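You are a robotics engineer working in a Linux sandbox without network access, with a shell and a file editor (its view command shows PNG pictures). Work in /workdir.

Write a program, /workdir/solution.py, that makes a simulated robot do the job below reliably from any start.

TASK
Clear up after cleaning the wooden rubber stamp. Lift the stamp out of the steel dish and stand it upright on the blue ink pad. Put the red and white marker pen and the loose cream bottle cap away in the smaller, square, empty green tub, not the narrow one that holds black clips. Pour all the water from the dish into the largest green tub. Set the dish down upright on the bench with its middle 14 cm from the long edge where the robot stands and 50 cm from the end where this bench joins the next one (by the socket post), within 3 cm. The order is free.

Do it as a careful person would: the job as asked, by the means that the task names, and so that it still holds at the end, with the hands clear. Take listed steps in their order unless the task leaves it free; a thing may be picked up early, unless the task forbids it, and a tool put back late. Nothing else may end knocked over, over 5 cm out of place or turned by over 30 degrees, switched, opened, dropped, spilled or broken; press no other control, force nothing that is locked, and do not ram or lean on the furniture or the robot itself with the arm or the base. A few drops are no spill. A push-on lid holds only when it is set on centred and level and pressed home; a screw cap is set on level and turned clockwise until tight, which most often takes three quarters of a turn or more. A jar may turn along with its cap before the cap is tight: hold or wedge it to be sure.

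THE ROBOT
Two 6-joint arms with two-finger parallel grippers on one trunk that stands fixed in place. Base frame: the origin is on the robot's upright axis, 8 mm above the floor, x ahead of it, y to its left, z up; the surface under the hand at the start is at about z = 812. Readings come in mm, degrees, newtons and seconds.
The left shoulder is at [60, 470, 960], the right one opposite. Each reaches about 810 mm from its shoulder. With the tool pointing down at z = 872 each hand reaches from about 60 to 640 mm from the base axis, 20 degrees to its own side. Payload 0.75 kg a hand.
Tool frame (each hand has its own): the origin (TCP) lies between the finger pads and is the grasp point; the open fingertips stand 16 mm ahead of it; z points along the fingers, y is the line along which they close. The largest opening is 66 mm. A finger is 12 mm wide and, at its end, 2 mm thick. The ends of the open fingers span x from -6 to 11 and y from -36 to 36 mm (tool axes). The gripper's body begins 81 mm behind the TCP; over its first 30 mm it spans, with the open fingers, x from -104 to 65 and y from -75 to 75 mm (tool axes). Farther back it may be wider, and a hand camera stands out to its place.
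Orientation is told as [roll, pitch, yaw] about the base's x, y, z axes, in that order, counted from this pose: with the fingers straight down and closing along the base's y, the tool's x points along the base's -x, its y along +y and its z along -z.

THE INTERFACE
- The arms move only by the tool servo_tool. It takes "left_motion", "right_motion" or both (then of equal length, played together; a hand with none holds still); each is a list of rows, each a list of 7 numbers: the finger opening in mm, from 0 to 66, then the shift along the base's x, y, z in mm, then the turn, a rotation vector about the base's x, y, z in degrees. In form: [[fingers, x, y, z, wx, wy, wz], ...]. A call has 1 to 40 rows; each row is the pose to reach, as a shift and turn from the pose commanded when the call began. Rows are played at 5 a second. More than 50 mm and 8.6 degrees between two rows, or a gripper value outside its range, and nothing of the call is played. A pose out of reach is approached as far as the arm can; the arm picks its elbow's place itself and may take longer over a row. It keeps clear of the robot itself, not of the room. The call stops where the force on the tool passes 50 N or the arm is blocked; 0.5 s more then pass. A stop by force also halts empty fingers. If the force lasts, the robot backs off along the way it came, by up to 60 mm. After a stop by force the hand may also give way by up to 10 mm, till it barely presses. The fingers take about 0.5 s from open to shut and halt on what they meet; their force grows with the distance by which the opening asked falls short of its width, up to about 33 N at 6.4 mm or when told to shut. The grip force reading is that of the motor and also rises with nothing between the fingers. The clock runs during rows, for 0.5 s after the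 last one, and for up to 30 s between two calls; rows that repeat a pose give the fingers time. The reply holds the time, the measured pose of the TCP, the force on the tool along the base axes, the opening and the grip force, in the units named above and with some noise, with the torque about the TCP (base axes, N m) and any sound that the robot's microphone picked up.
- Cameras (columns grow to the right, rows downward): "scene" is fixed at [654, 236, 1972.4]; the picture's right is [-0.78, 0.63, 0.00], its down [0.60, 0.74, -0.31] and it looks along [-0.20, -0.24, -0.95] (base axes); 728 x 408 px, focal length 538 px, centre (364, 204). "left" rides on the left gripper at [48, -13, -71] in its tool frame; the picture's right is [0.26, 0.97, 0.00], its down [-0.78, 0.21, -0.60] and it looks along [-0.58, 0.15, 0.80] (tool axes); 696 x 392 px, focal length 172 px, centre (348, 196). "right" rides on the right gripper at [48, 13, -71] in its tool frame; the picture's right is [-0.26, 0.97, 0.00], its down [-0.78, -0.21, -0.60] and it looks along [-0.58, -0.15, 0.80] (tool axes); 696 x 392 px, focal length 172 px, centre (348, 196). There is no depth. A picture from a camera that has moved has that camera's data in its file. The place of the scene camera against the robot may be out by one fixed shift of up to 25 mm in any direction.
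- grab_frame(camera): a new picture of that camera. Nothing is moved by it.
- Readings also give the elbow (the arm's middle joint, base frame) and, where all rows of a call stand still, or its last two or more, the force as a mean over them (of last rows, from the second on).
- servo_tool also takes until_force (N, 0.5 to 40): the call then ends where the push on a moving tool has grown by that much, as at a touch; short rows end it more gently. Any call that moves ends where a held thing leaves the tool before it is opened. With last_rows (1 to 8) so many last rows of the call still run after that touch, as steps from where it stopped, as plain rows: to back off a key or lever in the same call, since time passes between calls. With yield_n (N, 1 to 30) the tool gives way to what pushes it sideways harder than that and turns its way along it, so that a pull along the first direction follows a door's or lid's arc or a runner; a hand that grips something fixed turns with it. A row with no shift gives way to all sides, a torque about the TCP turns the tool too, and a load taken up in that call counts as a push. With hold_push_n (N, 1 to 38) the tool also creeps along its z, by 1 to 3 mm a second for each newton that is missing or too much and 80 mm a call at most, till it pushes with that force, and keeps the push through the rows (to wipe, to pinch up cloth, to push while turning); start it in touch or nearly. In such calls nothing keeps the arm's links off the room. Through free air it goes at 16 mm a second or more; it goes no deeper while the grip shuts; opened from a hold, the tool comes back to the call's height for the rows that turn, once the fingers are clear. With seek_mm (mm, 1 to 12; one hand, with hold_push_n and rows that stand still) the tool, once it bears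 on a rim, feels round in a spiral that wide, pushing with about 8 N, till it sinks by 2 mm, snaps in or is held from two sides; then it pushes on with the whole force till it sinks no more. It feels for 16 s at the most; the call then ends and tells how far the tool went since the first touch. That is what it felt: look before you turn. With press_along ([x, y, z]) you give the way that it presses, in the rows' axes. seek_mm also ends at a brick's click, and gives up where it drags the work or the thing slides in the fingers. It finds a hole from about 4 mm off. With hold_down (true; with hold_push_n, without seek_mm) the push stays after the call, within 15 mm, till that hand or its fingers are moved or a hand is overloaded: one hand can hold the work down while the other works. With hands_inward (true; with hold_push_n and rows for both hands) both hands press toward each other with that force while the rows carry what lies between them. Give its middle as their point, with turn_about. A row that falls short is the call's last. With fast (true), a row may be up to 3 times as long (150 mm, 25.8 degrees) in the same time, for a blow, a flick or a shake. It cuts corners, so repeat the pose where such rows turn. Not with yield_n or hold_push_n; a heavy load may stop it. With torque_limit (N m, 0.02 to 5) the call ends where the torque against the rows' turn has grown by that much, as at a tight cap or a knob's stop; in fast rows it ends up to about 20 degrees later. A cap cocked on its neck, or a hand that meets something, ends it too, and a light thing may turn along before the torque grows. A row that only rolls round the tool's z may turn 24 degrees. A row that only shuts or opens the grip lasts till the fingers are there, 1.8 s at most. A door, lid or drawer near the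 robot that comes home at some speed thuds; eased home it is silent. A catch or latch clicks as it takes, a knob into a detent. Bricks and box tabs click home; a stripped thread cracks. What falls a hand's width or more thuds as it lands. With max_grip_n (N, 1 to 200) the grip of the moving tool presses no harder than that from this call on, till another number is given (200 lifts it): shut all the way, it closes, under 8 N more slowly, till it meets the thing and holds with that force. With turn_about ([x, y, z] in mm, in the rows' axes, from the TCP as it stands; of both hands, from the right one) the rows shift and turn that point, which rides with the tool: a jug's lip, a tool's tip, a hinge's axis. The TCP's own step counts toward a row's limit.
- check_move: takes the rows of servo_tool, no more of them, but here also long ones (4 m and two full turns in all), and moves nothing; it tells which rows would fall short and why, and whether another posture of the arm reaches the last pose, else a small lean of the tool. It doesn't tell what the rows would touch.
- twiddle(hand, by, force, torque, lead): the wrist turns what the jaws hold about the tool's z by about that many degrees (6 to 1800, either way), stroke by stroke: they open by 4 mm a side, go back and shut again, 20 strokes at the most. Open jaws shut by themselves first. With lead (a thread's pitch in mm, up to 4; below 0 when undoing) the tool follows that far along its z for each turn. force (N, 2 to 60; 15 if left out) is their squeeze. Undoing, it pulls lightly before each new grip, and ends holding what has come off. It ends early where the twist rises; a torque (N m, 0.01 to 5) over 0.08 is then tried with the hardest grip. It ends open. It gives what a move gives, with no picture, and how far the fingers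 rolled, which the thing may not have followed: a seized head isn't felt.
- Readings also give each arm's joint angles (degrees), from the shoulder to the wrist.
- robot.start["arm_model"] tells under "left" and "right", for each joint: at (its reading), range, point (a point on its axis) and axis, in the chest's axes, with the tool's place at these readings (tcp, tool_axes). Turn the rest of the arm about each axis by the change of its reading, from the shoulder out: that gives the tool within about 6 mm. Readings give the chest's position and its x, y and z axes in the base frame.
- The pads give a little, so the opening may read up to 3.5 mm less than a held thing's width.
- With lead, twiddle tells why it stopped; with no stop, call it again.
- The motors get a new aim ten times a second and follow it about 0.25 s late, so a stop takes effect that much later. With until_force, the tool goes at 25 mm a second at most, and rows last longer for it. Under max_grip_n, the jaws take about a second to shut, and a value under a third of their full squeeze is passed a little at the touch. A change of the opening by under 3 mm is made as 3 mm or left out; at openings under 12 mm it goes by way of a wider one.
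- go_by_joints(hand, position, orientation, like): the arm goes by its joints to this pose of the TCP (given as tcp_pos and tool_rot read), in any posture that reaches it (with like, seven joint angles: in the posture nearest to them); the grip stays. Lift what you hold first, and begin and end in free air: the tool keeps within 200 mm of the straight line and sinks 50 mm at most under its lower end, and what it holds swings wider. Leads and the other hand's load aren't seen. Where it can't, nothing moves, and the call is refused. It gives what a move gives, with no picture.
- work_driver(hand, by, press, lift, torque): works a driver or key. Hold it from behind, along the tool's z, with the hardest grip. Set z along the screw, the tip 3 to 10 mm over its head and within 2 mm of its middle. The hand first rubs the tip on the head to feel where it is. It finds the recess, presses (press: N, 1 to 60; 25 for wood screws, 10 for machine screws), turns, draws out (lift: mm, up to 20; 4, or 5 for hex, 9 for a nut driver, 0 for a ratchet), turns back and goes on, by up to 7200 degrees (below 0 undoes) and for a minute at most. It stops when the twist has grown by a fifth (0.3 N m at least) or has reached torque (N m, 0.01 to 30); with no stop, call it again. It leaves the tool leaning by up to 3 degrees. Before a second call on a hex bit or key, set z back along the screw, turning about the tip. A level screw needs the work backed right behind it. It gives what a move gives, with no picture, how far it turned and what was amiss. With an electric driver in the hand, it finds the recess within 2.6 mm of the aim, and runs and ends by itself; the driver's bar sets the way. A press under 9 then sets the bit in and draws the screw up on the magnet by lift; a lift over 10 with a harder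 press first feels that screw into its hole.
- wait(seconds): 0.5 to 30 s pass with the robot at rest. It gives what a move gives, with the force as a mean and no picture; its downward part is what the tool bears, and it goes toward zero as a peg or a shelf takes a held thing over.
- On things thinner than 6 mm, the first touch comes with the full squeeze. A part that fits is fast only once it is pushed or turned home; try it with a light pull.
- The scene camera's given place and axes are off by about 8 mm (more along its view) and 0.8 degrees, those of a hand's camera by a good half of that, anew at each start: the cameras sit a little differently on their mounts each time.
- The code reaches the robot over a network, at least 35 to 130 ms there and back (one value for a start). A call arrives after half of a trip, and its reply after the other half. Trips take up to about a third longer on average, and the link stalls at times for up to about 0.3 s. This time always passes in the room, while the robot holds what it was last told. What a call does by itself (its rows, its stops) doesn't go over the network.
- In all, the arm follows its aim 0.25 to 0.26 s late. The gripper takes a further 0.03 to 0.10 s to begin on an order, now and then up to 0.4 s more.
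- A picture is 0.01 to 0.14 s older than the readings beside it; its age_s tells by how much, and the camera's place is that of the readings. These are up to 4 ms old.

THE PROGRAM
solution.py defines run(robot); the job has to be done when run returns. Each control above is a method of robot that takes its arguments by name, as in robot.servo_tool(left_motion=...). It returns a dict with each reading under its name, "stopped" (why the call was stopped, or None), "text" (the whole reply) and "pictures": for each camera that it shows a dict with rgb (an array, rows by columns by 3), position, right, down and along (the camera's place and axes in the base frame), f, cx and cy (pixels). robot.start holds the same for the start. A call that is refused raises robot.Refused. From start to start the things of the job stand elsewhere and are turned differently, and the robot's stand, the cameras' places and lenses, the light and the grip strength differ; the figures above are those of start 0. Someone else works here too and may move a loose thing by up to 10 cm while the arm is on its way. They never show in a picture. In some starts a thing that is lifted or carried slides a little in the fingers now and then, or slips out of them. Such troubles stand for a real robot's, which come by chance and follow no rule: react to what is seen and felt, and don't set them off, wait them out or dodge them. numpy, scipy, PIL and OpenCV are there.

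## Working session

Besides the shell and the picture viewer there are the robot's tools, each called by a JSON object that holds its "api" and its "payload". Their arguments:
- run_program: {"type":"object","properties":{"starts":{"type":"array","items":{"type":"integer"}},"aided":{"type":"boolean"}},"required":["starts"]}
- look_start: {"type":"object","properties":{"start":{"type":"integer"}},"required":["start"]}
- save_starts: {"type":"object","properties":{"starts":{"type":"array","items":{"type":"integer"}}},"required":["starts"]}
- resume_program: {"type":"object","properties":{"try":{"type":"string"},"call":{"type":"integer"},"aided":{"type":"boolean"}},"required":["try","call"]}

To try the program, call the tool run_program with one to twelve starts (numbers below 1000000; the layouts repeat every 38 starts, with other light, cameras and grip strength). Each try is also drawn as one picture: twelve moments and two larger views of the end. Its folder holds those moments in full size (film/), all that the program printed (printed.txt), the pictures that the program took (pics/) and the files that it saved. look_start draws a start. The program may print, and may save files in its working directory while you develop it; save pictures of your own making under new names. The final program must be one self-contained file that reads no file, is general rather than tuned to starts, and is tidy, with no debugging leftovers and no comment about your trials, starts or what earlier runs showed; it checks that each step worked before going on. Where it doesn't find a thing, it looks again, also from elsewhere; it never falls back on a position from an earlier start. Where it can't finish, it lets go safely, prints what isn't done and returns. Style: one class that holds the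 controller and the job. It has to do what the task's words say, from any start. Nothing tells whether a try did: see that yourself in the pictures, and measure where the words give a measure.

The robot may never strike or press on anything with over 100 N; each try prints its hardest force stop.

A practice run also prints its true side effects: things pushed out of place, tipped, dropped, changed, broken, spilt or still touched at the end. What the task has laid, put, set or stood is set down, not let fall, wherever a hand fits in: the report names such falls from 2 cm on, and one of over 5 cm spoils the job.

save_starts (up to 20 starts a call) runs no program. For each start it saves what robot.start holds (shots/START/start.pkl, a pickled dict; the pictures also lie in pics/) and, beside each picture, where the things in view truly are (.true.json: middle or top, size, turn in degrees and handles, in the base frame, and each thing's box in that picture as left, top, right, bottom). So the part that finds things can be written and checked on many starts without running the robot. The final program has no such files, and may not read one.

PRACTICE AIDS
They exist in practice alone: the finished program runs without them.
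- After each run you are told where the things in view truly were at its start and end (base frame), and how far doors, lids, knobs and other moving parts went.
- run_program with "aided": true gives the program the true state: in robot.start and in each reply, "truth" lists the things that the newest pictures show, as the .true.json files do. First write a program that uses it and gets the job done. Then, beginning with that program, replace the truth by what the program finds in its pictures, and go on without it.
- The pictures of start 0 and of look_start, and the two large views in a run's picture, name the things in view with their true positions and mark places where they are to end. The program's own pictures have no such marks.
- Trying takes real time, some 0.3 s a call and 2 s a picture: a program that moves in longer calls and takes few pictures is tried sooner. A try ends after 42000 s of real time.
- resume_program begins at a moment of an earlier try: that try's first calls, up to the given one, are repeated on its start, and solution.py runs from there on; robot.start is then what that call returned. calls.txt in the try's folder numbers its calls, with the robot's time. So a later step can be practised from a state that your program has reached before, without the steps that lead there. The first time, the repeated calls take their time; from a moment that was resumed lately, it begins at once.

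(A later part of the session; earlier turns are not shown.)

View /workdir/tmp/a.png

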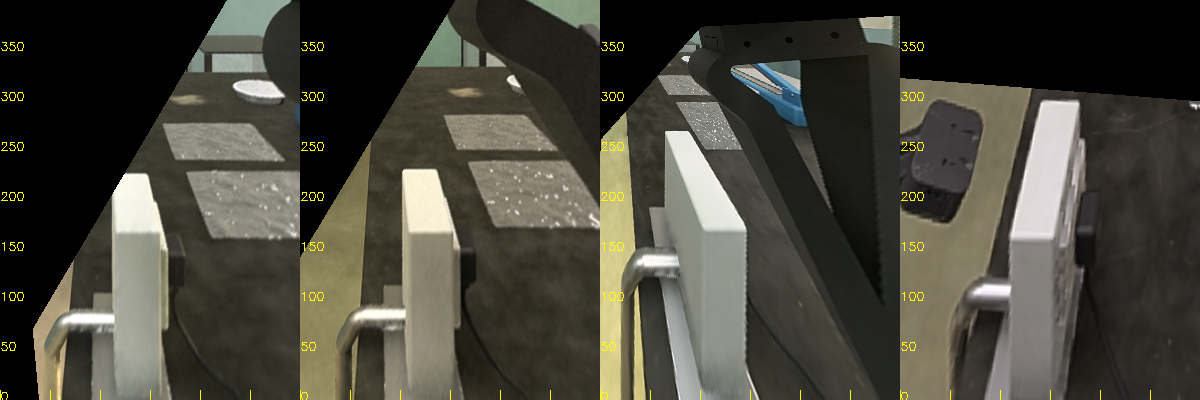

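```bash
cd /workdir && wc -l dev/src/*.py dev/*.py && cat dev/src/0head.py dev/src/1geom.py
```

```text
   121 dev/src/0head.py
   182 dev/src/1geom.py
   123 dev/src/2motion.py
   110 dev/src/3plan.py
   261 dev/src/4vision.py
   118 dev/src/5job.py
    58 dev/aided.py
     5 dev/build.py
    38 dev/common.py
    53 dev/core0.py
    18 dev/grip.py
    44 dev/plantest.py
   915 dev/sol.py
    17 dev/t1.py
     8 dev/t10.py
    10 dev/t11.py
     8 dev/t12.py
    10 dev/t13.py
    20 dev/t14.py
    17 dev/t2.py
    33 dev/t3.py
    16 dev/t4.py
     7 dev/t5.py
    32 dev/t6.py
    23 dev/t7.py
    20 dev/t8.py
    12 dev/t9.py
    48 dev/vt.py
     7 dev/world.py
  2334 total
"""Clear up after cleaning a rubber stamp.

The pen and the bottle cap go into the square tub, the stamp onto the ink pad,
the water into the large tub, and the dish to a place measured from the bench's
front edge and from its seam with the next bench.

Lengths are in mm and angles in degrees. A pose is a 4 x 4 matrix in the base
frame; most geometry also takes stacks of poses.
"""

from types import SimpleNamespace

import cv2
import numpy as np
from scipy import ndimage
from scipy.optimize import least_squares
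from scipy.spatial.transform import Rotation

# The robot.
SIDE = {"left": -1, "right": 1}
SHOULDER = {"left": np.array([60.0, 470, 960]), "right": np.array([60.0, -470, 960])}
TRUNK_FRONT, TRUNK_TOP = 175, 900
UPPER_ARM, FOREARM, HAND = 305.9, 300.0, 200.0
ELBOW_CRANK = 11.31
JOINT_LOW = np.array([-100, -70, 26, -165, 8, -167])
JOINT_HIGH = np.array([100, 65, 155, 165, 119, 167])
LAG_RISING = np.array([-0.3, -0.25, -0.2, 0, -0.5, 0])
LAG_FALLING = np.array([0.3, 1.5, 1.1, 0, 0.1, 0])
FINGERS_DOWN = np.diag([-1.0, 1, -1, 1])
WIDE_OPEN = 66
# Blocks (x, y and z ranges, tool frame): rail, camera, bracket, stalk, motor.
HAND_BLOCKS = [
    ((-25, 25), (-75, 75), (-100, -70)),
    ((42, 66), (-30, 30), (-85, -62)),
    ((-110, -62), (-22, 22), (-138, -94)),
    ((-45, 35), (-25, 25), (-130, -100)),
    ((-35, 35), (-35, 35), (-225, -150)),
]
# Sections of a finger (tool frame): z, lowest x, highest x, thickness.
FINGER_SECTIONS = [(16, -6, 6, 2), (0, -10, 12, 7), (-15, -14, 16, 12),
                   (-30, -18, 22, 16), (-45, -22, 28, 21), (-60, -23, 26, 23)]
# The outline of an open finger's end as the hand's camera sees it (tool frame).
FINGERTIP = np.array([(14.2, 52.6, -20), (8.2, 33, 16), (-2.4, 33, 16), (-15.1, 36.3, -20)])

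# The things: half length, half width and corner radius at the top, height,
# how far the foot is drawn in, and the wall's thickness where it is hollow.
BODIES = {
    "cap": (18.5, 18.5, 18.5, 22, 0, None),
    "pen": (67.5, 9.5, 5, 18, 0, None),
    "stamp": (31, 16, 3, 78, 0, None),
    "pad": (55, 108, 3, 16, 0, None),
    "dish": (67, 67, 67, 43, 14, 3),
    "square tub": (85, 80, 12, 170, 10, 10),
    "large tub": (113, 88, 12, 190, 0, 10),
    "narrow tub": (88, 63, 12, 170, 0, None),
}
KNOB_PROFILE = [(7, 38), (14.8, 57.5), (15.9, 63.5), (14.7, 69), (11.2, 73.8), (6, 76.8), (1, 78)]
# What the cameras see of each thing: its colour and its convex parts, each a
# stack of level sections (half length, half width, corner radius, height).
LOOKS = {
    "cap": ("pale", [[(18.3, 18.3, 18.3, 0), (18.3, 18.3, 18.3, 21.5)]]),
    "pen": ("red or white", [[(67.5, 3.5, 1, 0.7), (67.5, 8.4, 1, 5.5), (67.5, 8.4, 1, 12.5), (67.5, 3.5, 1, 17.3)]]),
    "stamp": ("wood", [[(30.7, 14.3, 2, 9.3), (30.7, 14.3, 2, 17.5), (29.2, 12.8, 2, 19.5)],
                       [(r, r, r, z) for r, z in KNOB_PROFILE]]),
    "pad": ("blue", [[(50.5, 31.5, 2, 14)]]),
    "dish": ("pale", [[(67, 67, 67, 42.5)], [(52.5, 52.5, 52.5, 4)]]),
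    "square tub": ("green", [[(85, 80, 12, 170)]]),
    "large tub": ("green", [[(113, 88, 12, 190)]]),
    "narrow tub": ("green", [[(88, 63, 12, 170)]]),
}
# The quality of match from which a thing can be told from anything else on the bench.
SURE = {"square tub": 0.82, "large tub": 0.76, "narrow tub": 0.74, "dish": 0.56, "stamp": 0.62, "pad": 0.6,
        "pen": 0.7, "cap": 0.83}
# How far a seen pose may differ from the expected one: in x, y, z and about x, y, z.
SPREADS = {
    "level": (30, 30, 0.2, 0.2, 0.2, 20),
    "near": (20, 20, 8, 3, 3, 20),
    "far": (40, 40, 25, 2, 2, 20),
    "loose": (10, 10, 10, 12, 12, 12),
    "mount": (10, 10, 10, 0.1, 0.1, 0.1),
}
# Finger openings for taking and letting go, the width that shows a sound hold, and the force.
GRIPS = {
    "cap": SimpleNamespace(opening=56, release=50, width=(18, 42), force=20),
    "pen": SimpleNamespace(opening=38, release=32, width=(12.5, 23), force=200),
    "stamp": SimpleNamespace(opening=54, release=50, width=(22, 33), force=200),
    "dish": SimpleNamespace(opening=32, release=26, width=(1, 9), force=200),
}
# Where the hands look over the bench from: x, y, z, outward lean and yaw.
LOOKOUTS = {
    "left": [(400, 330, 1190, 20, 0), (290, 480, 1130, 8, -10)],
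    "right": [(420, -300, 1190, 22, 0), (340, -230, 1200, 18, 14)],
}
# The middle and the half size (x, y) of the area that the arms can work in.
WORK_MIDDLE, WORK_EXTENT = (520, 60), (320, 660)
STAND_OFF = 60.0
POUR_ANGLE = 108
NOMINAL_BENCH_HEIGHT = 820.0
DISH_WALL_LEAN = 18.0
DISH_FLOOR = 4.0
PAD_HEIGHT = 14.0
KNOB_HEIGHT = 62.0
DISH_FROM_EDGE, DISH_FROM_SEAM = 140.0, 500.0


class StampCleanup:
    """The controller (geometry, motion, planning, vision) and the job."""

    def __init__(self, robot):
        self.robot = robot
        self.state = robot.start
        self.command = {hand: self.tool_pose(hand) for hand in SIDE}
        self.home = dict(self.command)
        self.opening = {hand: WIDE_OPEN for hand in SIDE}
        self.lag = {hand: np.array([LAG_FALLING, LAG_RISING]) for hand in SIDE}
        self.slack = {hand: np.full(6, 0.8) for hand in SIDE}
        self.held = {hand: None for hand in SIDE}
        self.camera_error = {camera: np.eye(4) for camera in ("scene", *SIDE)}
        self.things = {}
        self.bench_height = NOMINAL_BENCH_HEIGHT
        self.corner = None

    # ------------------------------------------------------------ geometry

    @staticmethod
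    def shift(x=0.0, y=0.0, z=0.0):
        offsets = np.stack(np.broadcast_arrays(x, y, z), -1)
        pose = np.tile(np.eye(4), offsets.shape[:-1] + (1, 1))
        pose[..., :3, 3] = offsets
        return pose

    @staticmethod
    def turn(axis, degrees):
        angle = np.radians(degrees)
        i, j = {"x": (1, 2), "y": (2, 0), "z": (0, 1)}[axis]
        pose = np.tile(np.eye(4), np.shape(angle) + (1, 1))
        pose[..., i, i] = pose[..., j, j] = np.cos(angle)
        pose[..., j, i] = np.sin(angle)
        pose[..., i, j] = -np.sin(angle)
        return pose

    @staticmethod
    def combine(*factors):
        """All products that take one pose from each factor."""
        poses = np.eye(4)[None]
        for factor in factors:
            poses = (poses[:, None] @ np.reshape(factor, (-1, 4, 4))).reshape(-1, 4, 4)
        return poses

    @staticmethod
    def apply(pose, points):
        return points @ np.swapaxes(pose[..., :3, :3], -1, -2) + pose[..., None, :3, 3]

    @staticmethod
    def moved(pose, offset):
        pose = np.array(pose)
        pose[..., :3, 3] += offset
        return pose

    @staticmethod
    def difference(start, end):
        """Shift and rotation vector (base axes) that lead from start to end."""
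        rotation = end[..., :3, :3] @ np.swapaxes(start[..., :3, :3], -1, -2)
        return (end[..., :3, 3] - start[..., :3, 3],
                Rotation.from_matrix(rotation).as_rotvec(degrees=True))

    def separation(self, start, end):
        """How far two poses are apart, a degree counting as 5 mm."""
        offset, rotation = self.difference(start, end)
        return np.maximum(np.linalg.norm(offset, axis=-1), 5 * np.linalg.norm(rotation, axis=-1))

    @staticmethod
    def ground_distance(a, b):
        return np.linalg.norm(a[..., :2, 3] - b[..., :2, 3], axis=-1)

    @staticmethod
    def yaw(pose):
        return np.degrees(np.arctan2(pose[..., 1, 0], pose[..., 0, 0]))

    @staticmethod
    def tilt(pose):
        return np.degrees(np.arccos(np.clip(pose[..., 2, 2], -1, 1)))

    def between(self, start, end, fractions):
        offset, rotation = self.difference(start, end)
        poses = self.shift(*(start[:3, 3] + np.outer(fractions, offset)).T)
        turns = Rotation.from_rotvec(np.outer(fractions, rotation), degrees=True)
        poses[:, :3, :3] = turns.as_matrix() @ start[:3, :3]
        return poses

    def line(self, start, end):
        return self.between(start, end, np.linspace(0, 1, int(self.separation(start, end) / 10) + 2))

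    def backed_off(self, pose, distance):
        """The tool pose drawn back along its fingers and upward."""
        way = [0, 0, 0.7] - pose[..., :3, 2]
        return self.moved(pose, distance * way / np.linalg.norm(way, axis=-1, keepdims=True))

    # ---------------------------------------------------------- kinematics

    def pose_of_joints(self, hand, joints):
        base, shoulder, elbow, twist, bend, roll = np.moveaxis(joints, -1, 0)
        side = SIDE[hand]
        return (self.shift(*SHOULDER[hand]) @ self.turn("z", side * base)
                @ self.turn("y", shoulder + ELBOW_CRANK) @ self.shift(z=UPPER_ARM)
                @ self.turn("y", elbow - ELBOW_CRANK) @ self.shift(z=FOREARM)
                @ self.turn("z", side * twist) @ self.turn("y", bend)
                @ self.turn("z", side * roll) @ self.shift(z=HAND))

    def joints_of_pose(self, hand, pose):
        """Joint angles with the elbow up; out of reach, the elbow comes out straight."""
        wrist = pose[..., :3, 3] - HAND * pose[..., :3, 2] - SHOULDER[hand]
        span = np.linalg.norm(wrist, axis=-1)
        cosine = (span ** 2 - UPPER_ARM ** 2 - FOREARM ** 2) / (2 * UPPER_ARM * FOREARM)
        fold = np.arccos(np.clip(cosine, -1, 1))
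        lean = np.arccos(wrist[..., 2] / span) - np.arctan2(
            FOREARM * np.sin(fold), UPPER_ARM + FOREARM * np.cos(fold))
        base = np.arctan2(wrist[..., 1], wrist[..., 0])
        rest = self.turn("y", -np.degrees(lean + fold)) @ self.turn("z", -np.degrees(base)) @ pose
        twist = np.arctan2(rest[..., 1, 2], rest[..., 0, 2])
        bend = np.arccos(np.clip(rest[..., 2, 2], -1, 1))
        roll = np.arctan2(rest[..., 2, 1], -rest[..., 2, 0])
        side = SIDE[hand]
        joints = np.degrees(np.stack([side * base, lean, fold, side * twist, bend, side * roll], -1))
        return joints + [0, -ELBOW_CRANK, ELBOW_CRANK, 0, 0, 0]

    @staticmethod
    def joint_margin(joints):
        return np.minimum(joints - JOINT_LOW, JOINT_HIGH - joints).min(-1)

    def tool_pose(self, hand):
        roll, pitch, yaw = self.state[f"{hand}_tool_rot"]
        return (self.shift(*self.state[f"{hand}_tcp_pos"]) @ self.turn("z", yaw)
                @ self.turn("y", pitch) @ self.turn("x", roll) @ FINGERS_DOWN)

    # ----------------------------------------------------------- clearance

    @staticmethod
    def ring(radius, height, count=24):
        angles = np.linspace(0, 2 * np.pi, count, endpoint=False)
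        return np.column_stack([radius * np.cos(angles), radius * np.sin(angles), np.full(count, height)])

    @staticmethod
    def lattice(ranges, spacing=26):
        axes = [np.linspace(low, high, int((high - low) / spacing) + 2) for low, high in ranges]
        return np.stack(np.meshgrid(*axes), -1).reshape(-1, 3)

    @staticmethod
    def finger_points(opening):
        return np.array([(x, sign * (opening / 2 + y), z) for sign in (-1, 1)
                         for z, low, high, thickness in FINGER_SECTIONS
                         for x in (low, high) for y in (0, thickness)])

    def body_points(self, name):
        length, width, radius, height, inset, _ = BODIES[name]
        if radius == length:
            return np.vstack([self.ring(radius - inset, 0, 18), self.ring(radius, height, 18)])
        return self.lattice([(-length, length), (-width, width), (0, min(height, 20))])

    def distance_to_thing(self, name, points):
        """Signed distance from points to a thing's body, or to its wall if it is hollow."""
        length, width, radius, height, inset, wall = BODIES[name]
        local = self.apply(np.linalg.inv(self.things[name]), points)
        x, y = np.abs(local[..., 0]) - length + radius, np.abs(local[..., 1]) - width + radius
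        outward = (np.hypot(np.maximum(x, 0), np.maximum(y, 0)) + np.minimum(np.maximum(x, y), 0)
                   - radius + inset * np.clip(1 - local[..., 2] / height, 0, 1))
        if wall:
            outward = np.abs(outward + wall / 2) - wall / 2
        upward = np.abs(local[..., 2] - height / 2) - height / 2
        return np.hypot(np.maximum(outward, 0), np.maximum(upward, 0)) + np.minimum(np.maximum(outward, upward), 0)

    def clearance(self, hand, poses, opening, load=None, touch=()):
        """For each tool pose, the least gap of the hand, forearm and load to anything else.

        The fingers and the load may touch the things (or "bench") named in touch.
        """
        near = self.finger_points(opening)
        if load:
            near = np.vstack([near, self.apply(load.in_hand, self.body_points(load.name))])
        joints = self.joints_of_pose(hand, poses)
        upper = self.turn("z", SIDE[hand] * joints[:, 0]) @ self.turn("y", joints[:, 1] + ELBOW_CRANK)
        elbow = SHOULDER[hand] + UPPER_ARM * upper[:, :3, 2]
        wrist = poses[:, :3, 3] - HAND * poses[:, :3, 2]
        forearm = np.linspace(wrist, elbow, 10, axis=1)[:, :7]
        rigid = np.vstack([near] + [self.lattice(block) for block in HAND_BLOCKS])
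        points = np.concatenate([self.apply(poses, rigid), forearm], 1)
        padding = np.r_[np.zeros(len(near)), np.full(len(rigid) - len(near), 6), np.full(7, 40)]
        gaps = {name: self.distance_to_thing(name, points) for name in self.things
                if not (load and load.name == name)}
        gaps["bench"] = points[..., 2] - self.bench_height
        gaps["trunk"] = np.maximum(points[..., 0] - TRUNK_FRONT, points[..., 2] - TRUNK_TOP)
        return np.min([(gap - padding)[:, len(near) * (name in touch):].min(1) for name, gap in gaps.items()], 0)

    def awkwardness(self, hand, poses, opening, load=None, touch=()):
        """Cost of tool poses: grows near joint limits and obstacles, infinite beyond."""
        margin = self.joint_margin(self.joints_of_pose(hand, poses))
        cost = np.where(margin > 0, np.maximum(22 - margin, 0) ** 2 / 10, np.inf)
        reachable = np.flatnonzero(margin > 0)
        for first in range(0, len(reachable), 500):
            batch = reachable[first:first + 500]
            gap = self.clearance(hand, poses[batch], opening, load, touch)
            cost[batch] += np.where(gap > 0, np.maximum(22 - gap, 0) ** 2 / 6, np.inf)
        return cost
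```

```bash
cd /workdir && cat dev/src/2motion.py dev/src/3plan.py
```

```text
    # -------------------------------------------------------------- motion

    def raised(self, hand, pose, height):
        """The pose lifted to at least this height, drawn in as far as the reach demands."""
        rise = max(height - pose[2, 3], 0)
        reach = max(601 - 0.15 * rise, 580)
        pose = self.moved(pose, [0, 0, rise])
        wrist = pose[:3, 3] - HAND * pose[:3, 2] - SHOULDER[hand]
        room = np.sqrt(max(reach ** 2 - wrist[2] ** 2, 1)) / np.hypot(*wrist[:2])
        return self.moved(pose, np.append(wrist[:2] * min(room - 1, 0), 0))

    def sweep(self, hand, start, end, level):
        """Poses from start to end within the joints' ranges, or None.

        The tool turns evenly where the wrist allows it, which keeps a load level.
        """
        fractions = np.linspace(0, 1, int(self.separation(start, end) / 10) + 2)
        first, last = self.joints_of_pose(hand, start), self.joints_of_pose(hand, end)
        joints = first + np.outer(fractions, last - first)
        by_joints = self.pose_of_joints(hand, joints)
        swing = self.turn("z", SIDE[hand] * joints[:, 0])
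        even = swing @ self.between(swing[0].T @ start, swing[-1].T @ end, fractions)
        straight = even.copy()
        straight[:, :3, 3] = self.between(start, end, fractions)[:, :3, 3]
        even[:, :3, 3] = by_joints[:, :3, 3] + HAND * (even[:, :3, 2] - by_joints[:, :3, 2])
        for poses in (straight, even):
            if self.playable(hand, poses):
                return poses
        return by_joints if not level and self.playable(hand, by_joints) else None

    def playable(self, hand, poses):
        joints = self.joints_of_pose(hand, poses)
        return self.joint_margin(joints[1:]).min() > -3.5 and np.abs(np.diff(joints, axis=0)).max() < 25

    def route(self, hand, start, goal, level):
        """The lowest way from start to goal that keeps well clear of everything."""
        opening, load = self.state[f"{hand}_opening"], self.held[hand]
        ends = np.array([start, goal])
        end_gaps = self.clearance(hand, ends, opening, load)
        best, best_lack = None, 15
        for rise in range(0, 391, 30):
            height = ends[:, 2, 3].min() + rise
            stops = [start, self.raised(hand, start, height), self.raised(hand, goal, height), goal]
            legs = [self.sweep(hand, a, b, level) for a, b in zip(stops, stops[1:])]
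            if any(leg is None for leg in legs):
                continue
            path = np.concatenate(legs)
            from_ends = np.linalg.norm(path[:, None, :3, 3] - ends[:, :3, 3], axis=2)
            wanted = np.minimum((end_gaps - 2 + 0.12 * from_ends).min(1), 28)
            lack = (wanted - self.clearance(hand, path, opening, load)).max()
            if lack < best_lack - 3 or lack <= 0:
                best, best_lack = path, lack
            if lack <= 0:
                break
        if best is None:
            raise RuntimeError(f"the {hand} hand has no clear way")
        return best

    def travel(self, hand, goal, speed=34, level=False):
        self.follow(hand, self.route(hand, self.tool_pose(hand), goal, level), speed)

    def slide(self, hand, goal, speed=14):
        self.follow(hand, self.line(self.tool_pose(hand), goal), speed)

    def settle(self, hand, goal, tolerance=2.5):
        """Go straight to a pose in free air and correct what is left of the error."""
        for _ in range(3):
            self.slide(hand, goal)
            if np.linalg.norm(self.tool_pose(hand)[:3, 3] - goal[:3, 3]) < tolerance:
                break

    def follow(self, hand, path, speed, contact=False):
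        """Play a path at speed (mm a row), easing in and out and leading each joint by its lag."""
        if not self.playable(hand, path):
            raise RuntimeError(f"a pose is out of the {hand} arm's reach")
        along = np.r_[0, np.cumsum(self.separation(path[:-1], path[1:]) + 1e-6)]
        count = int(along[-1] / speed) + 3
        pace = np.minimum(np.minimum(np.arange(count), np.arange(count)[::-1]) + 1, 3)
        places = np.interp(np.cumsum(pace) / pace.sum() * along[-1], along, np.arange(len(path)))
        indices = np.minimum(places.astype(int), len(path) - 2)
        poses = [self.between(path[i], path[i + 1], [place - i])[0] for i, place in zip(indices, places)]
        joints = self.joints_of_pose(hand, np.array([path[0]] + poses))
        falling, rising = self.lag[hand]
        aims = []
        for before, after in zip(joints, joints[1:]):
            self.slack[hand] = np.clip(self.slack[hand] + (after - before) / 0.3, 0, 1)
            aims.append(self.pose_of_joints(hand, after - falling - self.slack[hand] * (rising - falling)))
        self.play(hand, aims)
        if not contact:
            error = self.joints_of_pose(hand, self.tool_pose(hand)) - joints[-1]
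            share = np.array([1 - self.slack[hand], self.slack[hand]])
            self.lag[hand] += 0.7 * share * np.clip(error, -1.5, 1.5) * (LAG_RISING != 0)

    def play(self, hand, aims, **options):
        """Send poses as rows, split so that no row and no call is too long."""
        poses = [self.command[hand]]
        for aim in aims:
            parts = int(self.separation(poses[-1], aim) / 41) + 1
            poses.extend(self.between(poses[-1], aim, np.arange(1, parts + 1) / parts))
        poses = np.array(poses[1:])
        for batch in np.array_split(poses, (len(poses) + 39) // 40):
            offsets, rotations = self.difference(self.command[hand], batch)
            rows = np.column_stack([np.full(len(batch), self.opening[hand]), offsets, rotations])
            self.state = self.robot.servo_tool(**{f"{hand}_motion": rows.tolist()}, **options)
            self.command[hand] = batch[-1]
            if self.state["stopped"] or "out of reach" in self.state["text"]:
                self.command[hand] = self.tool_pose(hand)
                raise RuntimeError(f"the {hand} arm stopped: {self.state['stopped'] or 'out of reach'}")

    def set_fingers(self, hand, opening, **options):
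        self.opening[hand] = opening
        self.play(hand, [self.command[hand]] * 4, **options)
        return self.state[f"{hand}_opening"]

    def lower_to_touch(self, hand, goal):
        """Lower the load to where it should land, and on until something bears it."""
        for depth in (4, 9, 14, 20, 26):
            aim = self.moved(goal, [0, 0, -depth])
            self.follow(hand, self.line(self.tool_pose(hand), aim), 5, contact=True)
            if self.tool_pose(hand)[2, 3] - aim[2, 3] > 4.5:
                return
        raise RuntimeError("nothing bears the load")

    # ------------------------------------------------------------ planning

    def grasp_choices(self, name):
        """Tool poses in a thing's own frame, with what each costs."""
        around = self.turn("z", np.arange(0, 360, 10))
        either_way = self.turn("z", [0, 180])
        if name == "cap":
            grasps = self.combine(around, self.turn("y", np.arange(-55, 41, 5)), FINGERS_DOWN, self.shift(-1, 0, -6))
        elif name == "pen":
            grasps = self.combine(self.shift(x=[0, -15, 15, -30, 30]), either_way, self.turn("x", [0, -10, 10]),
                                  self.turn("y", np.arange(-50, 41, 10)), FINGERS_DOWN, self.shift(z=-8))
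        elif name == "stamp":
            grasps = self.combine(self.shift(z=KNOB_HEIGHT), around, self.turn("y", np.arange(-80, 61, 5)),
                                  FINGERS_DOWN, self.shift(x=-1))
        else:
            grasps = self.combine(around, self.shift(62.5, 0, 32), self.turn("y", DISH_WALL_LEAN),
                                  self.turn("z", [-90, 90]), self.turn("y", np.arange(-55, 46, 10)), FINGERS_DOWN)
        cost = (180 - self.tilt(grasps)) ** 2 / 120 + 60 * np.maximum(grasps[:, 2, 0], 0)
        if name in ("cap", "pen"):
            lowest = self.apply(grasps, self.finger_points(GRIPS[name].opening))[..., 2].min(1)
            grasps[:, 2, 3] += (2.5 if name == "cap" else 0) - lowest
            cost += 0.5 * np.abs(grasps[:, 0, 3] + 8 * grasps[:, 0, 2]) + 100 * np.abs(grasps[:, 2, 1])
        return grasps, cost

    def visit_cost(self, hand, poses, name, touch):
        """Cost of coming to tool poses with open fingers from their stand-off."""
        cost = self.awkwardness(hand, poses, GRIPS[name].opening, touch=touch)
        possible = np.isfinite(cost)
        cost[possible] += self.awkwardness(hand, self.backed_off(poses[possible], STAND_OFF), WIDE_OPEN, touch=touch)
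        return cost

    def landing_cost(self, hand, name, grasps, landings):
        """For each landing (a pose of the thing) and each grasp, the cost of setting it down so."""
        now = self.things[name]
        joints = self.joints_of_pose(hand, now @ grasps)
        costs = []
        for landing in landings:
            self.things[name] = landing
            swing = np.abs(self.joints_of_pose(hand, landing @ grasps) - joints).max(1)
            costs.append(self.visit_cost(hand, landing @ grasps, name, (name, "bench"))
                         + np.where(swing < 170, 0.1 * swing, np.inf))
        self.things[name] = now
        return np.array(costs)

    def plan_grasp(self, hand, name, landings=None, pour=False):
        """The best grasp (thing's frame) that also serves for what follows, or None."""
        grasps, cost = self.grasp_choices(name)
        cost += self.visit_cost(hand, self.things[name] @ grasps, name, (name, "bench"))
        grasps, cost = grasps[np.isfinite(cost)], cost[np.isfinite(cost)]
        if landings is not None and len(grasps):
            cost += self.landing_cost(hand, name, grasps, landings).min(0)
        best, best_cost = None, np.inf
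        for index in np.argsort(cost)[:12]:
            if cost[index] >= best_cost:
                break
            if pour:
                cost[index] += self.plan_pour(hand, SimpleNamespace(name=name, in_hand=np.linalg.inv(grasps[index])))[1]
            if cost[index] < best_cost:
                best, best_cost = grasps[index], cost[index]
        return best

    def plan_pour(self, hand, load):
        """Tool poses that tip the dish over a lip held above the large tub's middle, and their cost."""
        tub = self.things["large tub"]
        rim_height = self.bench_height + BODIES["large tub"][3]
        grasp = np.linalg.inv(load.in_hand)
        grip_side = np.degrees(np.arctan2(grasp[1, 3], grasp[0, 3]))
        tips = np.arange(0, POUR_ANGLE + 1, 9)
        lips = np.arange(80, 281, 20)
        from_lip = self.shift(-BODIES["dish"][0], 0, -BODIES["dish"][3]) @ self.turn("z", -grip_side - lips) @ grasp
        paths = (self.turn("z", np.arange(0, 360, 15))[:, None, None] @ self.shift(x=-12)
                 @ self.turn("y", tips) @ from_lip[:, None]).reshape(-1, len(tips), 4, 4)
        points = np.vstack([self.apply(load.in_hand, self.body_points("dish"))]
                           + [self.lattice(block, 500) for block in HAND_BLOCKS])
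        lift = 28 - self.apply(paths, points)[..., 2].min(-1)
        paths = self.shift(tub[0, 3], tub[1, 3], rim_height + lift) @ paths
        joints = self.joints_of_pose(hand, paths)
        margin = self.joint_margin(joints).min(1)
        stride = np.abs(np.diff(joints, axis=1)).max((1, 2))
        approach = np.abs(joints[:, 0] - self.joints_of_pose(hand, self.things["dish"] @ grasp)).max(1)
        cost = np.maximum(25 - margin, 0) ** 2 / 10 + 0.4 * lift[:, 3:].mean(1) + stride + 0.15 * approach
        cost[(margin < 0) | (stride > 24)] = np.inf
        return paths[cost.argmin()], cost.min()

    def plan_release(self, hand):
        """Tool poses above and in the square tub, with the load as low as the hand allows."""
        load, tub = self.held[hand], self.things["square tub"]
        length, width, _, height, _, wall = BODIES["square tub"]
        outward = tub[:2, 3] - SHOULDER[hand][:2]
        middle = load.in_hand @ self.shift(z=BODIES[load.name][3] / 2)
        poses = self.combine(
            self.shift(tub[0, 3], tub[1, 3], self.bench_height + height),
            self.turn("z", np.degrees(np.arctan2(outward[1], outward[0]))), self.shift(x=[-36, -18, 0, 18]),
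            self.shift(z=np.arange(-45, 61, 15)), self.turn("z", [-20, 0, 20]),
            self.turn("y", np.arange(-88, 1, 8)), FINGERS_DOWN, self.turn("z", np.arange(-150, 151, 30)),
            self.shift(*-middle[:3, 3]))
        in_tub = self.apply(np.linalg.inv(tub) @ poses @ load.in_hand, self.body_points(load.name))
        room = ([length - wall, width - wall] - np.abs(in_tub[..., :2])).min((1, 2))
        fits = room > 8
        poses = poses[fits]
        cost = (self.awkwardness(hand, poses, GRIPS[load.name].release, load)
                + 0.4 * in_tub[fits, :, 2].mean(1) + np.maximum(40 - room[fits], 0) ** 2 / 15)
        for index in np.argsort(cost)[:min(np.isfinite(cost).sum(), 60)]:
            depth = height - in_tub[fits][index, :, 2].min()
            above = self.raised(hand, poses[index], poses[index, 2, 3] + max(depth + 35, 20))
            way = self.line(above, poses[index])
            if self.playable(hand, way[::-1]) and self.clearance(hand, way, GRIPS[load.name].release, load).min() > 5:
                return above, poses[index]
        raise RuntimeError("the square tub is out of reach")
```

```bash
cd /workdir && cat dev/src/4vision.py
```

```text
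    # -------------------------------------------------------------- vision

    def picture(self, camera):
        """A new picture as colour maps, scaled so that a clear edge is a step of 1 or more."""
        data = self.robot.grab_frame(camera=camera)["pictures"][camera]
        pose = np.eye(4)
        pose[:3] = np.column_stack([data[key] for key in ("right", "down", "along", "position")])
        lens = np.array([[data["f"], 0, data["cx"] - 0.5], [0, data["f"], data["cy"] - 0.5], [0, 0, 1]])
        rgb = np.asarray(data["rgb"], np.float32) + 1
        cast = np.median((rgb / rgb.mean(2, keepdims=True))[::4, ::4], axis=(0, 1))
        red, green, blue = cv2.split(rgb / cast)
        colours = {
            "pale": np.minimum(np.minimum(red, green), blue) / 30,
            "red or white": red / 45,
            "red": (red - 2 * green + blue) / 45,
            "wood": np.minimum(red - green, green - blue).clip(0) / 12,
            "blue": (blue - np.maximum(red, green)).clip(0) / 25,
            "green": np.minimum(green, 7 * (0.92 * green - np.maximum(red, blue))).clip(0) / 22,
        }
        return SimpleNamespace(camera=camera, pose=pose @ self.camera_error[camera], lens=lens, rgb=rgb, colours=colours)

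    @staticmethod
    def project(view, points):
        rays = (points - view.pose[:3, 3]) @ view.pose[:3, :3] @ view.lens.T
        return rays[..., :2] / np.maximum(rays[..., 2:], 1)

    def sample(self, view, image, points):
        """An image's values at a table of points in space; not a number outside the picture."""
        return cv2.remap(image, self.project(view, points).astype(np.float32), None, cv2.INTER_LINEAR,
                         borderValue=(np.nan,) * 3)

    @staticmethod
    def pixel_size(view, pose):
        return max((pose[:3, 3] - view.pose[:3, 3]) @ view.pose[:3, 2], 60) / view.lens[0, 0]

    def shape(self, name):
        arcs = self.ring(1, 0, 64)[1::2]
        colour, stacks = LOOKS[name]
        parts = [np.vstack([radius * arcs + np.sign(arcs) * [length - radius, width - radius, 0] + [0, 0, height]
                            for length, width, radius, height in sections]) for sections in stacks]
        return SimpleNamespace(colour=colour, parts=parts, hollow=BODIES[name][5] is not None,
                               middle=np.mean([part.mean(0) for part in parts], 0, keepdims=True))

    def outline(self, view, shape, pose, count):
        """Points spread along a shape's silhouette, and their outward directions.

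        The further parts of a hollow shape show only through the first, its mouth.
        """
        hulls = []
        for part in shape.parts:
            corners = self.apply(pose, part)
            order = cv2.convexHull(self.project(view, corners).astype(np.float32), returnPoints=False)
            hulls.append(corners[order[:, 0]])
        starts = np.vstack(hulls)
        sides = np.vstack([np.roll(hull, -1, 0) for hull in hulls]) - starts
        along = np.r_[0, np.cumsum(np.linalg.norm(sides, axis=1))]
        places = np.interp((np.arange(count) + 0.5) / count * along[-1], along, np.arange(len(along)))
        index = np.minimum(places.astype(int), len(sides) - 1)
        points = starts[index] + (places - index)[:, None] * sides[index]
        rays = points - view.pose[:3, 3]
        outward = np.cross(sides[index], rays)
        outward /= np.linalg.norm(outward, axis=1, keepdims=True) + 1e-9
        mouth = index < len(hulls[0])
        shown = mouth | (not shape.hollow) | (rays @ outward[mouth].T < -2).all(1)
        return points[shown], outward[shown]

    def fit(self, view, shape, pose, spread, reach=6.0):
        """Move a silhouette onto the picture's edges. Gives the pose and the share of it on an edge."""
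        image, pixel = view.colours[shape.colour], self.pixel_size(view, pose)
        noise = 0.4 + 0.45 * pixel
        stiffness = 1 / np.square(SPREADS[spread] * np.repeat([1, np.pi / 180], 3))
        total = np.zeros(6)
        for shrink in (1, 0.7, 0.45, 0.25, 0.1, 0):
            points, outward = self.outline(view, shape, pose, 96)
            window = shrink * reach + 3 * noise
            offsets = np.arange(-window - 2 * pixel, window + 2 * pixel, pixel / 4)
            profiles = self.sample(view, image, points[:, None] + offsets[:, None] * outward[:, None])
            drop = -12 * np.nan_to_num(ndimage.gaussian_filter1d(profiles, 2.5, order=1))
            peaks = (drop == ndimage.maximum_filter1d(drop, 5)) & (drop > 0.45) & (np.abs(offsets) < window)
            misses = offsets[(peaks * (3 + np.minimum(drop, 1.5) - np.abs(offsets) / window)).argmax(1)]
            middle = points.mean(0)
            slopes = np.hstack([outward, np.cross(points - middle, outward)])
            step = np.zeros(6)
            for scale in (window, window / 2, window / 3, window / 3):
                weights = peaks.any(1) / (1 + ((misses - slopes @ step) / scale) ** 2) ** 2 / (1.5 * noise) ** 2
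                step = np.linalg.solve(slopes.T * weights @ slopes + np.diag(stiffness),
                                       slopes.T * weights @ misses - stiffness * total)
            total += step
            pose = self.nudged(pose, step[:3], np.degrees(step[3:]), middle)
        return pose, np.mean(peaks.any(1) * np.exp(-((misses - slopes @ step) / (2 * noise)) ** 2))

    def nudged(self, pose, offset, rotation, pivot):
        change = self.shift(*(pivot + offset))
        change[:3, :3] = Rotation.from_rotvec(rotation, degrees=True).as_matrix()
        return change @ self.moved(pose, -pivot)

    def scan(self, view, name, guess, extent):
        """Try a thing's silhouette at every place and turn within extent (x, y) of a guess.

        Gives the best few poses, each with how well it stands out from its surroundings.
        """
        shape, pixel, pitch = self.shape(name), self.pixel_size(view, guess), 4
        brush = cv2.getStructuringElement(cv2.MORPH_ELLIPSE, (2 * round(2.5 / pixel) + 1,) * 2)
        image = cv2.dilate(view.colours[shape.colour], brush)
        rows, columns = np.indices(image.shape)
        climb = view.pose[2, :3] @ np.linalg.inv(view.lens)
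        image[climb[0] * columns + climb[1] * rows + climb[2] > -0.05] = np.nan
        size = tuple(2 * int(reach / pitch) + 1 for reach in extent)
        first = -pitch * np.array([size[0] // 2, size[1] // 2, 0])

        def level_grid(point):
            grid = np.column_stack([(pitch, 0, 0), (0, pitch, 0), point + first - view.pose[:3, 3]])
            return cv2.warpPerspective(image, view.lens @ view.pose[:3, :3].T @ grid, size, borderValue=np.nan,
                                       flags=cv2.WARP_INVERSE_MAP | cv2.INTER_NEAREST)

        length, width, radius = BODIES[name][:3]
        upright = self.tilt(guess) < 20
        yaws = np.arange(-90, 90 if upright else 270, np.degrees(8 / np.hypot(length, width)))
        yaws = [0] if upright and radius == length else yaws
        poses = self.shift(*guess[:3, 3]) @ self.turn("z", yaws) @ self.moved(guess, -guess[:3, 3])
        scores = np.zeros((len(poses), size[1], size[0]), np.float32)
        for pose, score in zip(poses, scores):
            points, directions = self.outline(view, shape, pose, 40)
            for point, outward in zip(points, directions):
                contrast = level_grid(point - 2 * outward) - level_grid(point + (5 + pixel) * outward)
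                score += cv2.patchNaNs(contrast, 0).clip(-0.5, 1) / len(points)
        best = scores.max(0)
        peaks = np.argwhere((best == ndimage.maximum_filter(best, 7)) & (best > 0.2))
        peaks = sorted(map(tuple, peaks), key=best.__getitem__, reverse=True)[:6]
        return [(self.moved(poses[scores[:, y, x].argmax()], first + [pitch * x, pitch * y, 0]), best[y, x])
                for y, x in peaks]

    def plausible(self, view, name, pose):
        """Whether a match stands clear of the tubs and, for the pen, has a red end."""
        middle = self.apply(pose, self.shape(name).middle)
        for other in self.things:
            room = BODIES[other][1] + 0.6 * BODIES[name][1]
            if other != name and "tub" in other and self.ground_distance(self.shift(*middle[0]), self.things[other]) < room:
                return False
        ends = self.apply(pose, np.array([[(x, 0, 9) for x in (-62, -45, 45, 62)]]))
        return name != "pen" or (self.sample(view, view.colours["red"], ends) > 1).any()

    def find(self, view, name, guess, extent, spread, least):
        """The pose of the best match near a guess, or None if none has the least quality."""
        best = None
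        for start, contrast in self.scan(view, name, guess, np.broadcast_to(extent, 2)):
            pose, support = self.fit(view, self.shape(name), start, spread)
            if (support + contrast) / 2 > least and self.plausible(view, name, pose):
                best, least = pose, (support + contrast) / 2
        self.quality = least
        return best

    def calibrate(self, hand):
        """Find where the camera sits on the hand, from the open fingertips against the bright room."""
        view, tool = self.picture(hand), self.tool_pose(hand)
        view.colours["dark"] = -cv2.morphologyEx(view.rgb.mean(2), cv2.MORPH_CLOSE, np.ones((5, 5))).clip(70, 150) / 40
        shape = SimpleNamespace(colour="dark", parts=[FINGERTIP, FINGERTIP * [1, -1, 1]], hollow=False)
        fingers, support = self.fit(view, shape, tool, "mount", 12)
        self.camera_error[hand] = np.linalg.inv(view.pose) @ tool @ np.linalg.inv(fingers) @ view.pose
        return support

    def register(self, views):
        """Place the cameras, the bench top and the things so that all views agree.

        The scene camera knows well where it points and a hand's camera where it is;
        the things that they see in common carry each one's knowledge to the other.
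        """
        names = list(self.things)
        middles = np.vstack([self.apply(self.things[name], self.shape(name).middle) for name in names])
        sightings = []
        for view in views:
            found = {index: self.find(view, name, self.things[name], 85, "far", 0.62) for index, name in enumerate(names)}
            seen = [index for index in found if found[index] is not None]
            points = [self.apply(found[index], self.shape(names[index]).middle) for index in seen]
            sightings.append((seen, self.apply(np.linalg.inv(view.pose), np.reshape(points, (-1, 3)))))
        doubt = np.array([np.repeat((18, 0.7) if view.camera == "scene" else (6, 3), 3) for view in views])

        def unpack(values):
            errors = values[:doubt.size].reshape(-1, 6)
            poses = [self.nudged(view.pose, *error.reshape(2, 3), view.pose[:3, 3]) for view, error in zip(views, errors)]
            return poses, np.column_stack([values[doubt.size:-1].reshape(-1, 2), np.full(len(names), values[-1])])

        def misfit(values):
            poses, offsets = unpack(values)
            terms = [values[:doubt.size] / doubt.ravel(), [values[-1] / 10], offsets.ravel() / 200]
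            for view, pose, (seen, points) in zip(views, poses, sightings):
                expected = self.apply(np.linalg.inv(pose), (middles + offsets)[seen])
                ranges = [np.linalg.norm(p, axis=1, keepdims=True) for p in (points, expected)]
                misses = np.hstack([(points / ranges[0] - expected / ranges[1]) * view.lens[0, 0] / 0.5,
                                    np.log(ranges[0] / ranges[1]) / 0.03]).ravel()
                terms.append(misses / (1 + misses ** 2 / 9) ** 0.4)
            return np.concatenate(terms)

        r = least_squares(misfit, np.zeros(doubt.size + 2 * len(names) + 1), x_scale="jac")
        self.dbg = r, sightings
        poses, offsets = unpack(r.x)
        for view, pose in zip(views, poses):
            if view.camera == "scene":
                self.camera_error["scene"] = np.linalg.inv(view.pose) @ pose
            view.pose = pose
        self.bench_height += offsets[0, 2]
        self.things = {name: self.moved(self.things[name], offset) for name, offset in zip(names, offsets)}

    def grounded(self, view, name, pose):
        """A seen pose moved along the line of sight until it rests level on what is under it."""
        middle, eye = self.shape(name).middle, view.pose[:3, 3]
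        ray = self.apply(pose, middle)[0] - eye
        floor = self.bench_height
        for base, height in (("dish", DISH_FLOOR), ("pad", PAD_HEIGHT)):
            if base != name and base in self.things and self.ground_distance(pose, self.things[base]) < 45:
                floor += height
        place = eye + ray * (floor + middle[0, 2] - eye[2]) / ray[2]
        return self.shift(*place[:2], floor) @ self.turn("z", self.yaw(pose))

    def discover(self, views, name):
        """Search the whole work area for a thing, in one view after another."""
        for view in views:
            pose = self.find(view, name, self.shift(*WORK_MIDDLE, self.bench_height), WORK_EXTENT, "far", SURE[name])
            if pose is not None:
                self.things[name] = self.grounded(view, name, pose)
                return True
        return False

    def bench_strip(self, view, frame, xs, ys):
        """Log colours of the bench top on a grid in a frame; a row for each x."""
        points = np.stack(np.meshgrid(xs, ys, 0.0, indexing="ij"), -1)[:, :, 0]
        return np.log(self.sample(view, view.rgb, self.apply(frame, points)) + 10)

    def find_edge(self, views):
        """A frame on the bench's front edge: the long, straight step with the plain top behind it."""
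        xs, ys = np.arange(TRUNK_FRONT + 5, 520, 2), np.arange(-600, 701, 20)
        frames = self.shift(z=self.bench_height) @ self.turn("z", np.arange(-16, 16.1, 0.4))
        scores = np.zeros((len(frames), len(xs) - 39))
        for frame, score in zip(frames, scores):
            for view in views:
                strip = self.bench_strip(view, frame, xs, ys)
                steps = np.nan_to_num(np.abs(strip[:-4] - strip[4:]).max(2) / 0.3 - 0.4).clip(0, 1)
                grey = np.nan_to_num(strip.mean(2))
                lighter = (grey[4:] - np.median(grey[-40:], axis=0)) / 0.25 - 1
                behind = ndimage.maximum_filter1d(np.maximum(steps, lighter.clip(0, 1)), 29, axis=0)[21:-14]
                score += (steps[:-35] * (1 - behind)).mean(1)
        scores = ndimage.gaussian_filter(scores, 1.5)
        row, column = np.unravel_index(scores.argmax(), scores.shape)
        self.dbg = scores
        return frames[row] @ self.shift(x=xs[column + 2]) if scores.max() > 0.2 else None

    def find_seam(self, views, edge):
        """The frame where the thin dark gap between the benches meets the front edge, or None."""
        xs, ys = np.arange(10, 280, 3), np.arange(250, 950, 1)
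        votes = np.zeros(len(ys) - 12)
        for view in views:
            strips = np.array([self.bench_strip(view, edge @ self.turn("z", yaw), xs, ys) for yaw in (-1, -0.5, 0, 0.5, 1)])
            strips = ndimage.gaussian_filter(strips.mean(3), (0, 2, 1))
            depth = np.minimum(strips[..., :-12], strips[..., 12:]) - strips[..., 6:-6]
            alike = np.abs(strips[..., :-12] - strips[..., 12:]) < 0.3
            share = np.where(alike, np.nan_to_num(depth / 0.03), 0).clip(0, 1).mean(1).max(0)
            votes += np.maximum(share - 0.35, 0)
        votes = ndimage.gaussian_filter1d(votes, 5)
        self.dbg = votes
        return edge @ self.shift(y=ys[votes.argmax() + 6]) if votes.max() > 0.06 else None
```

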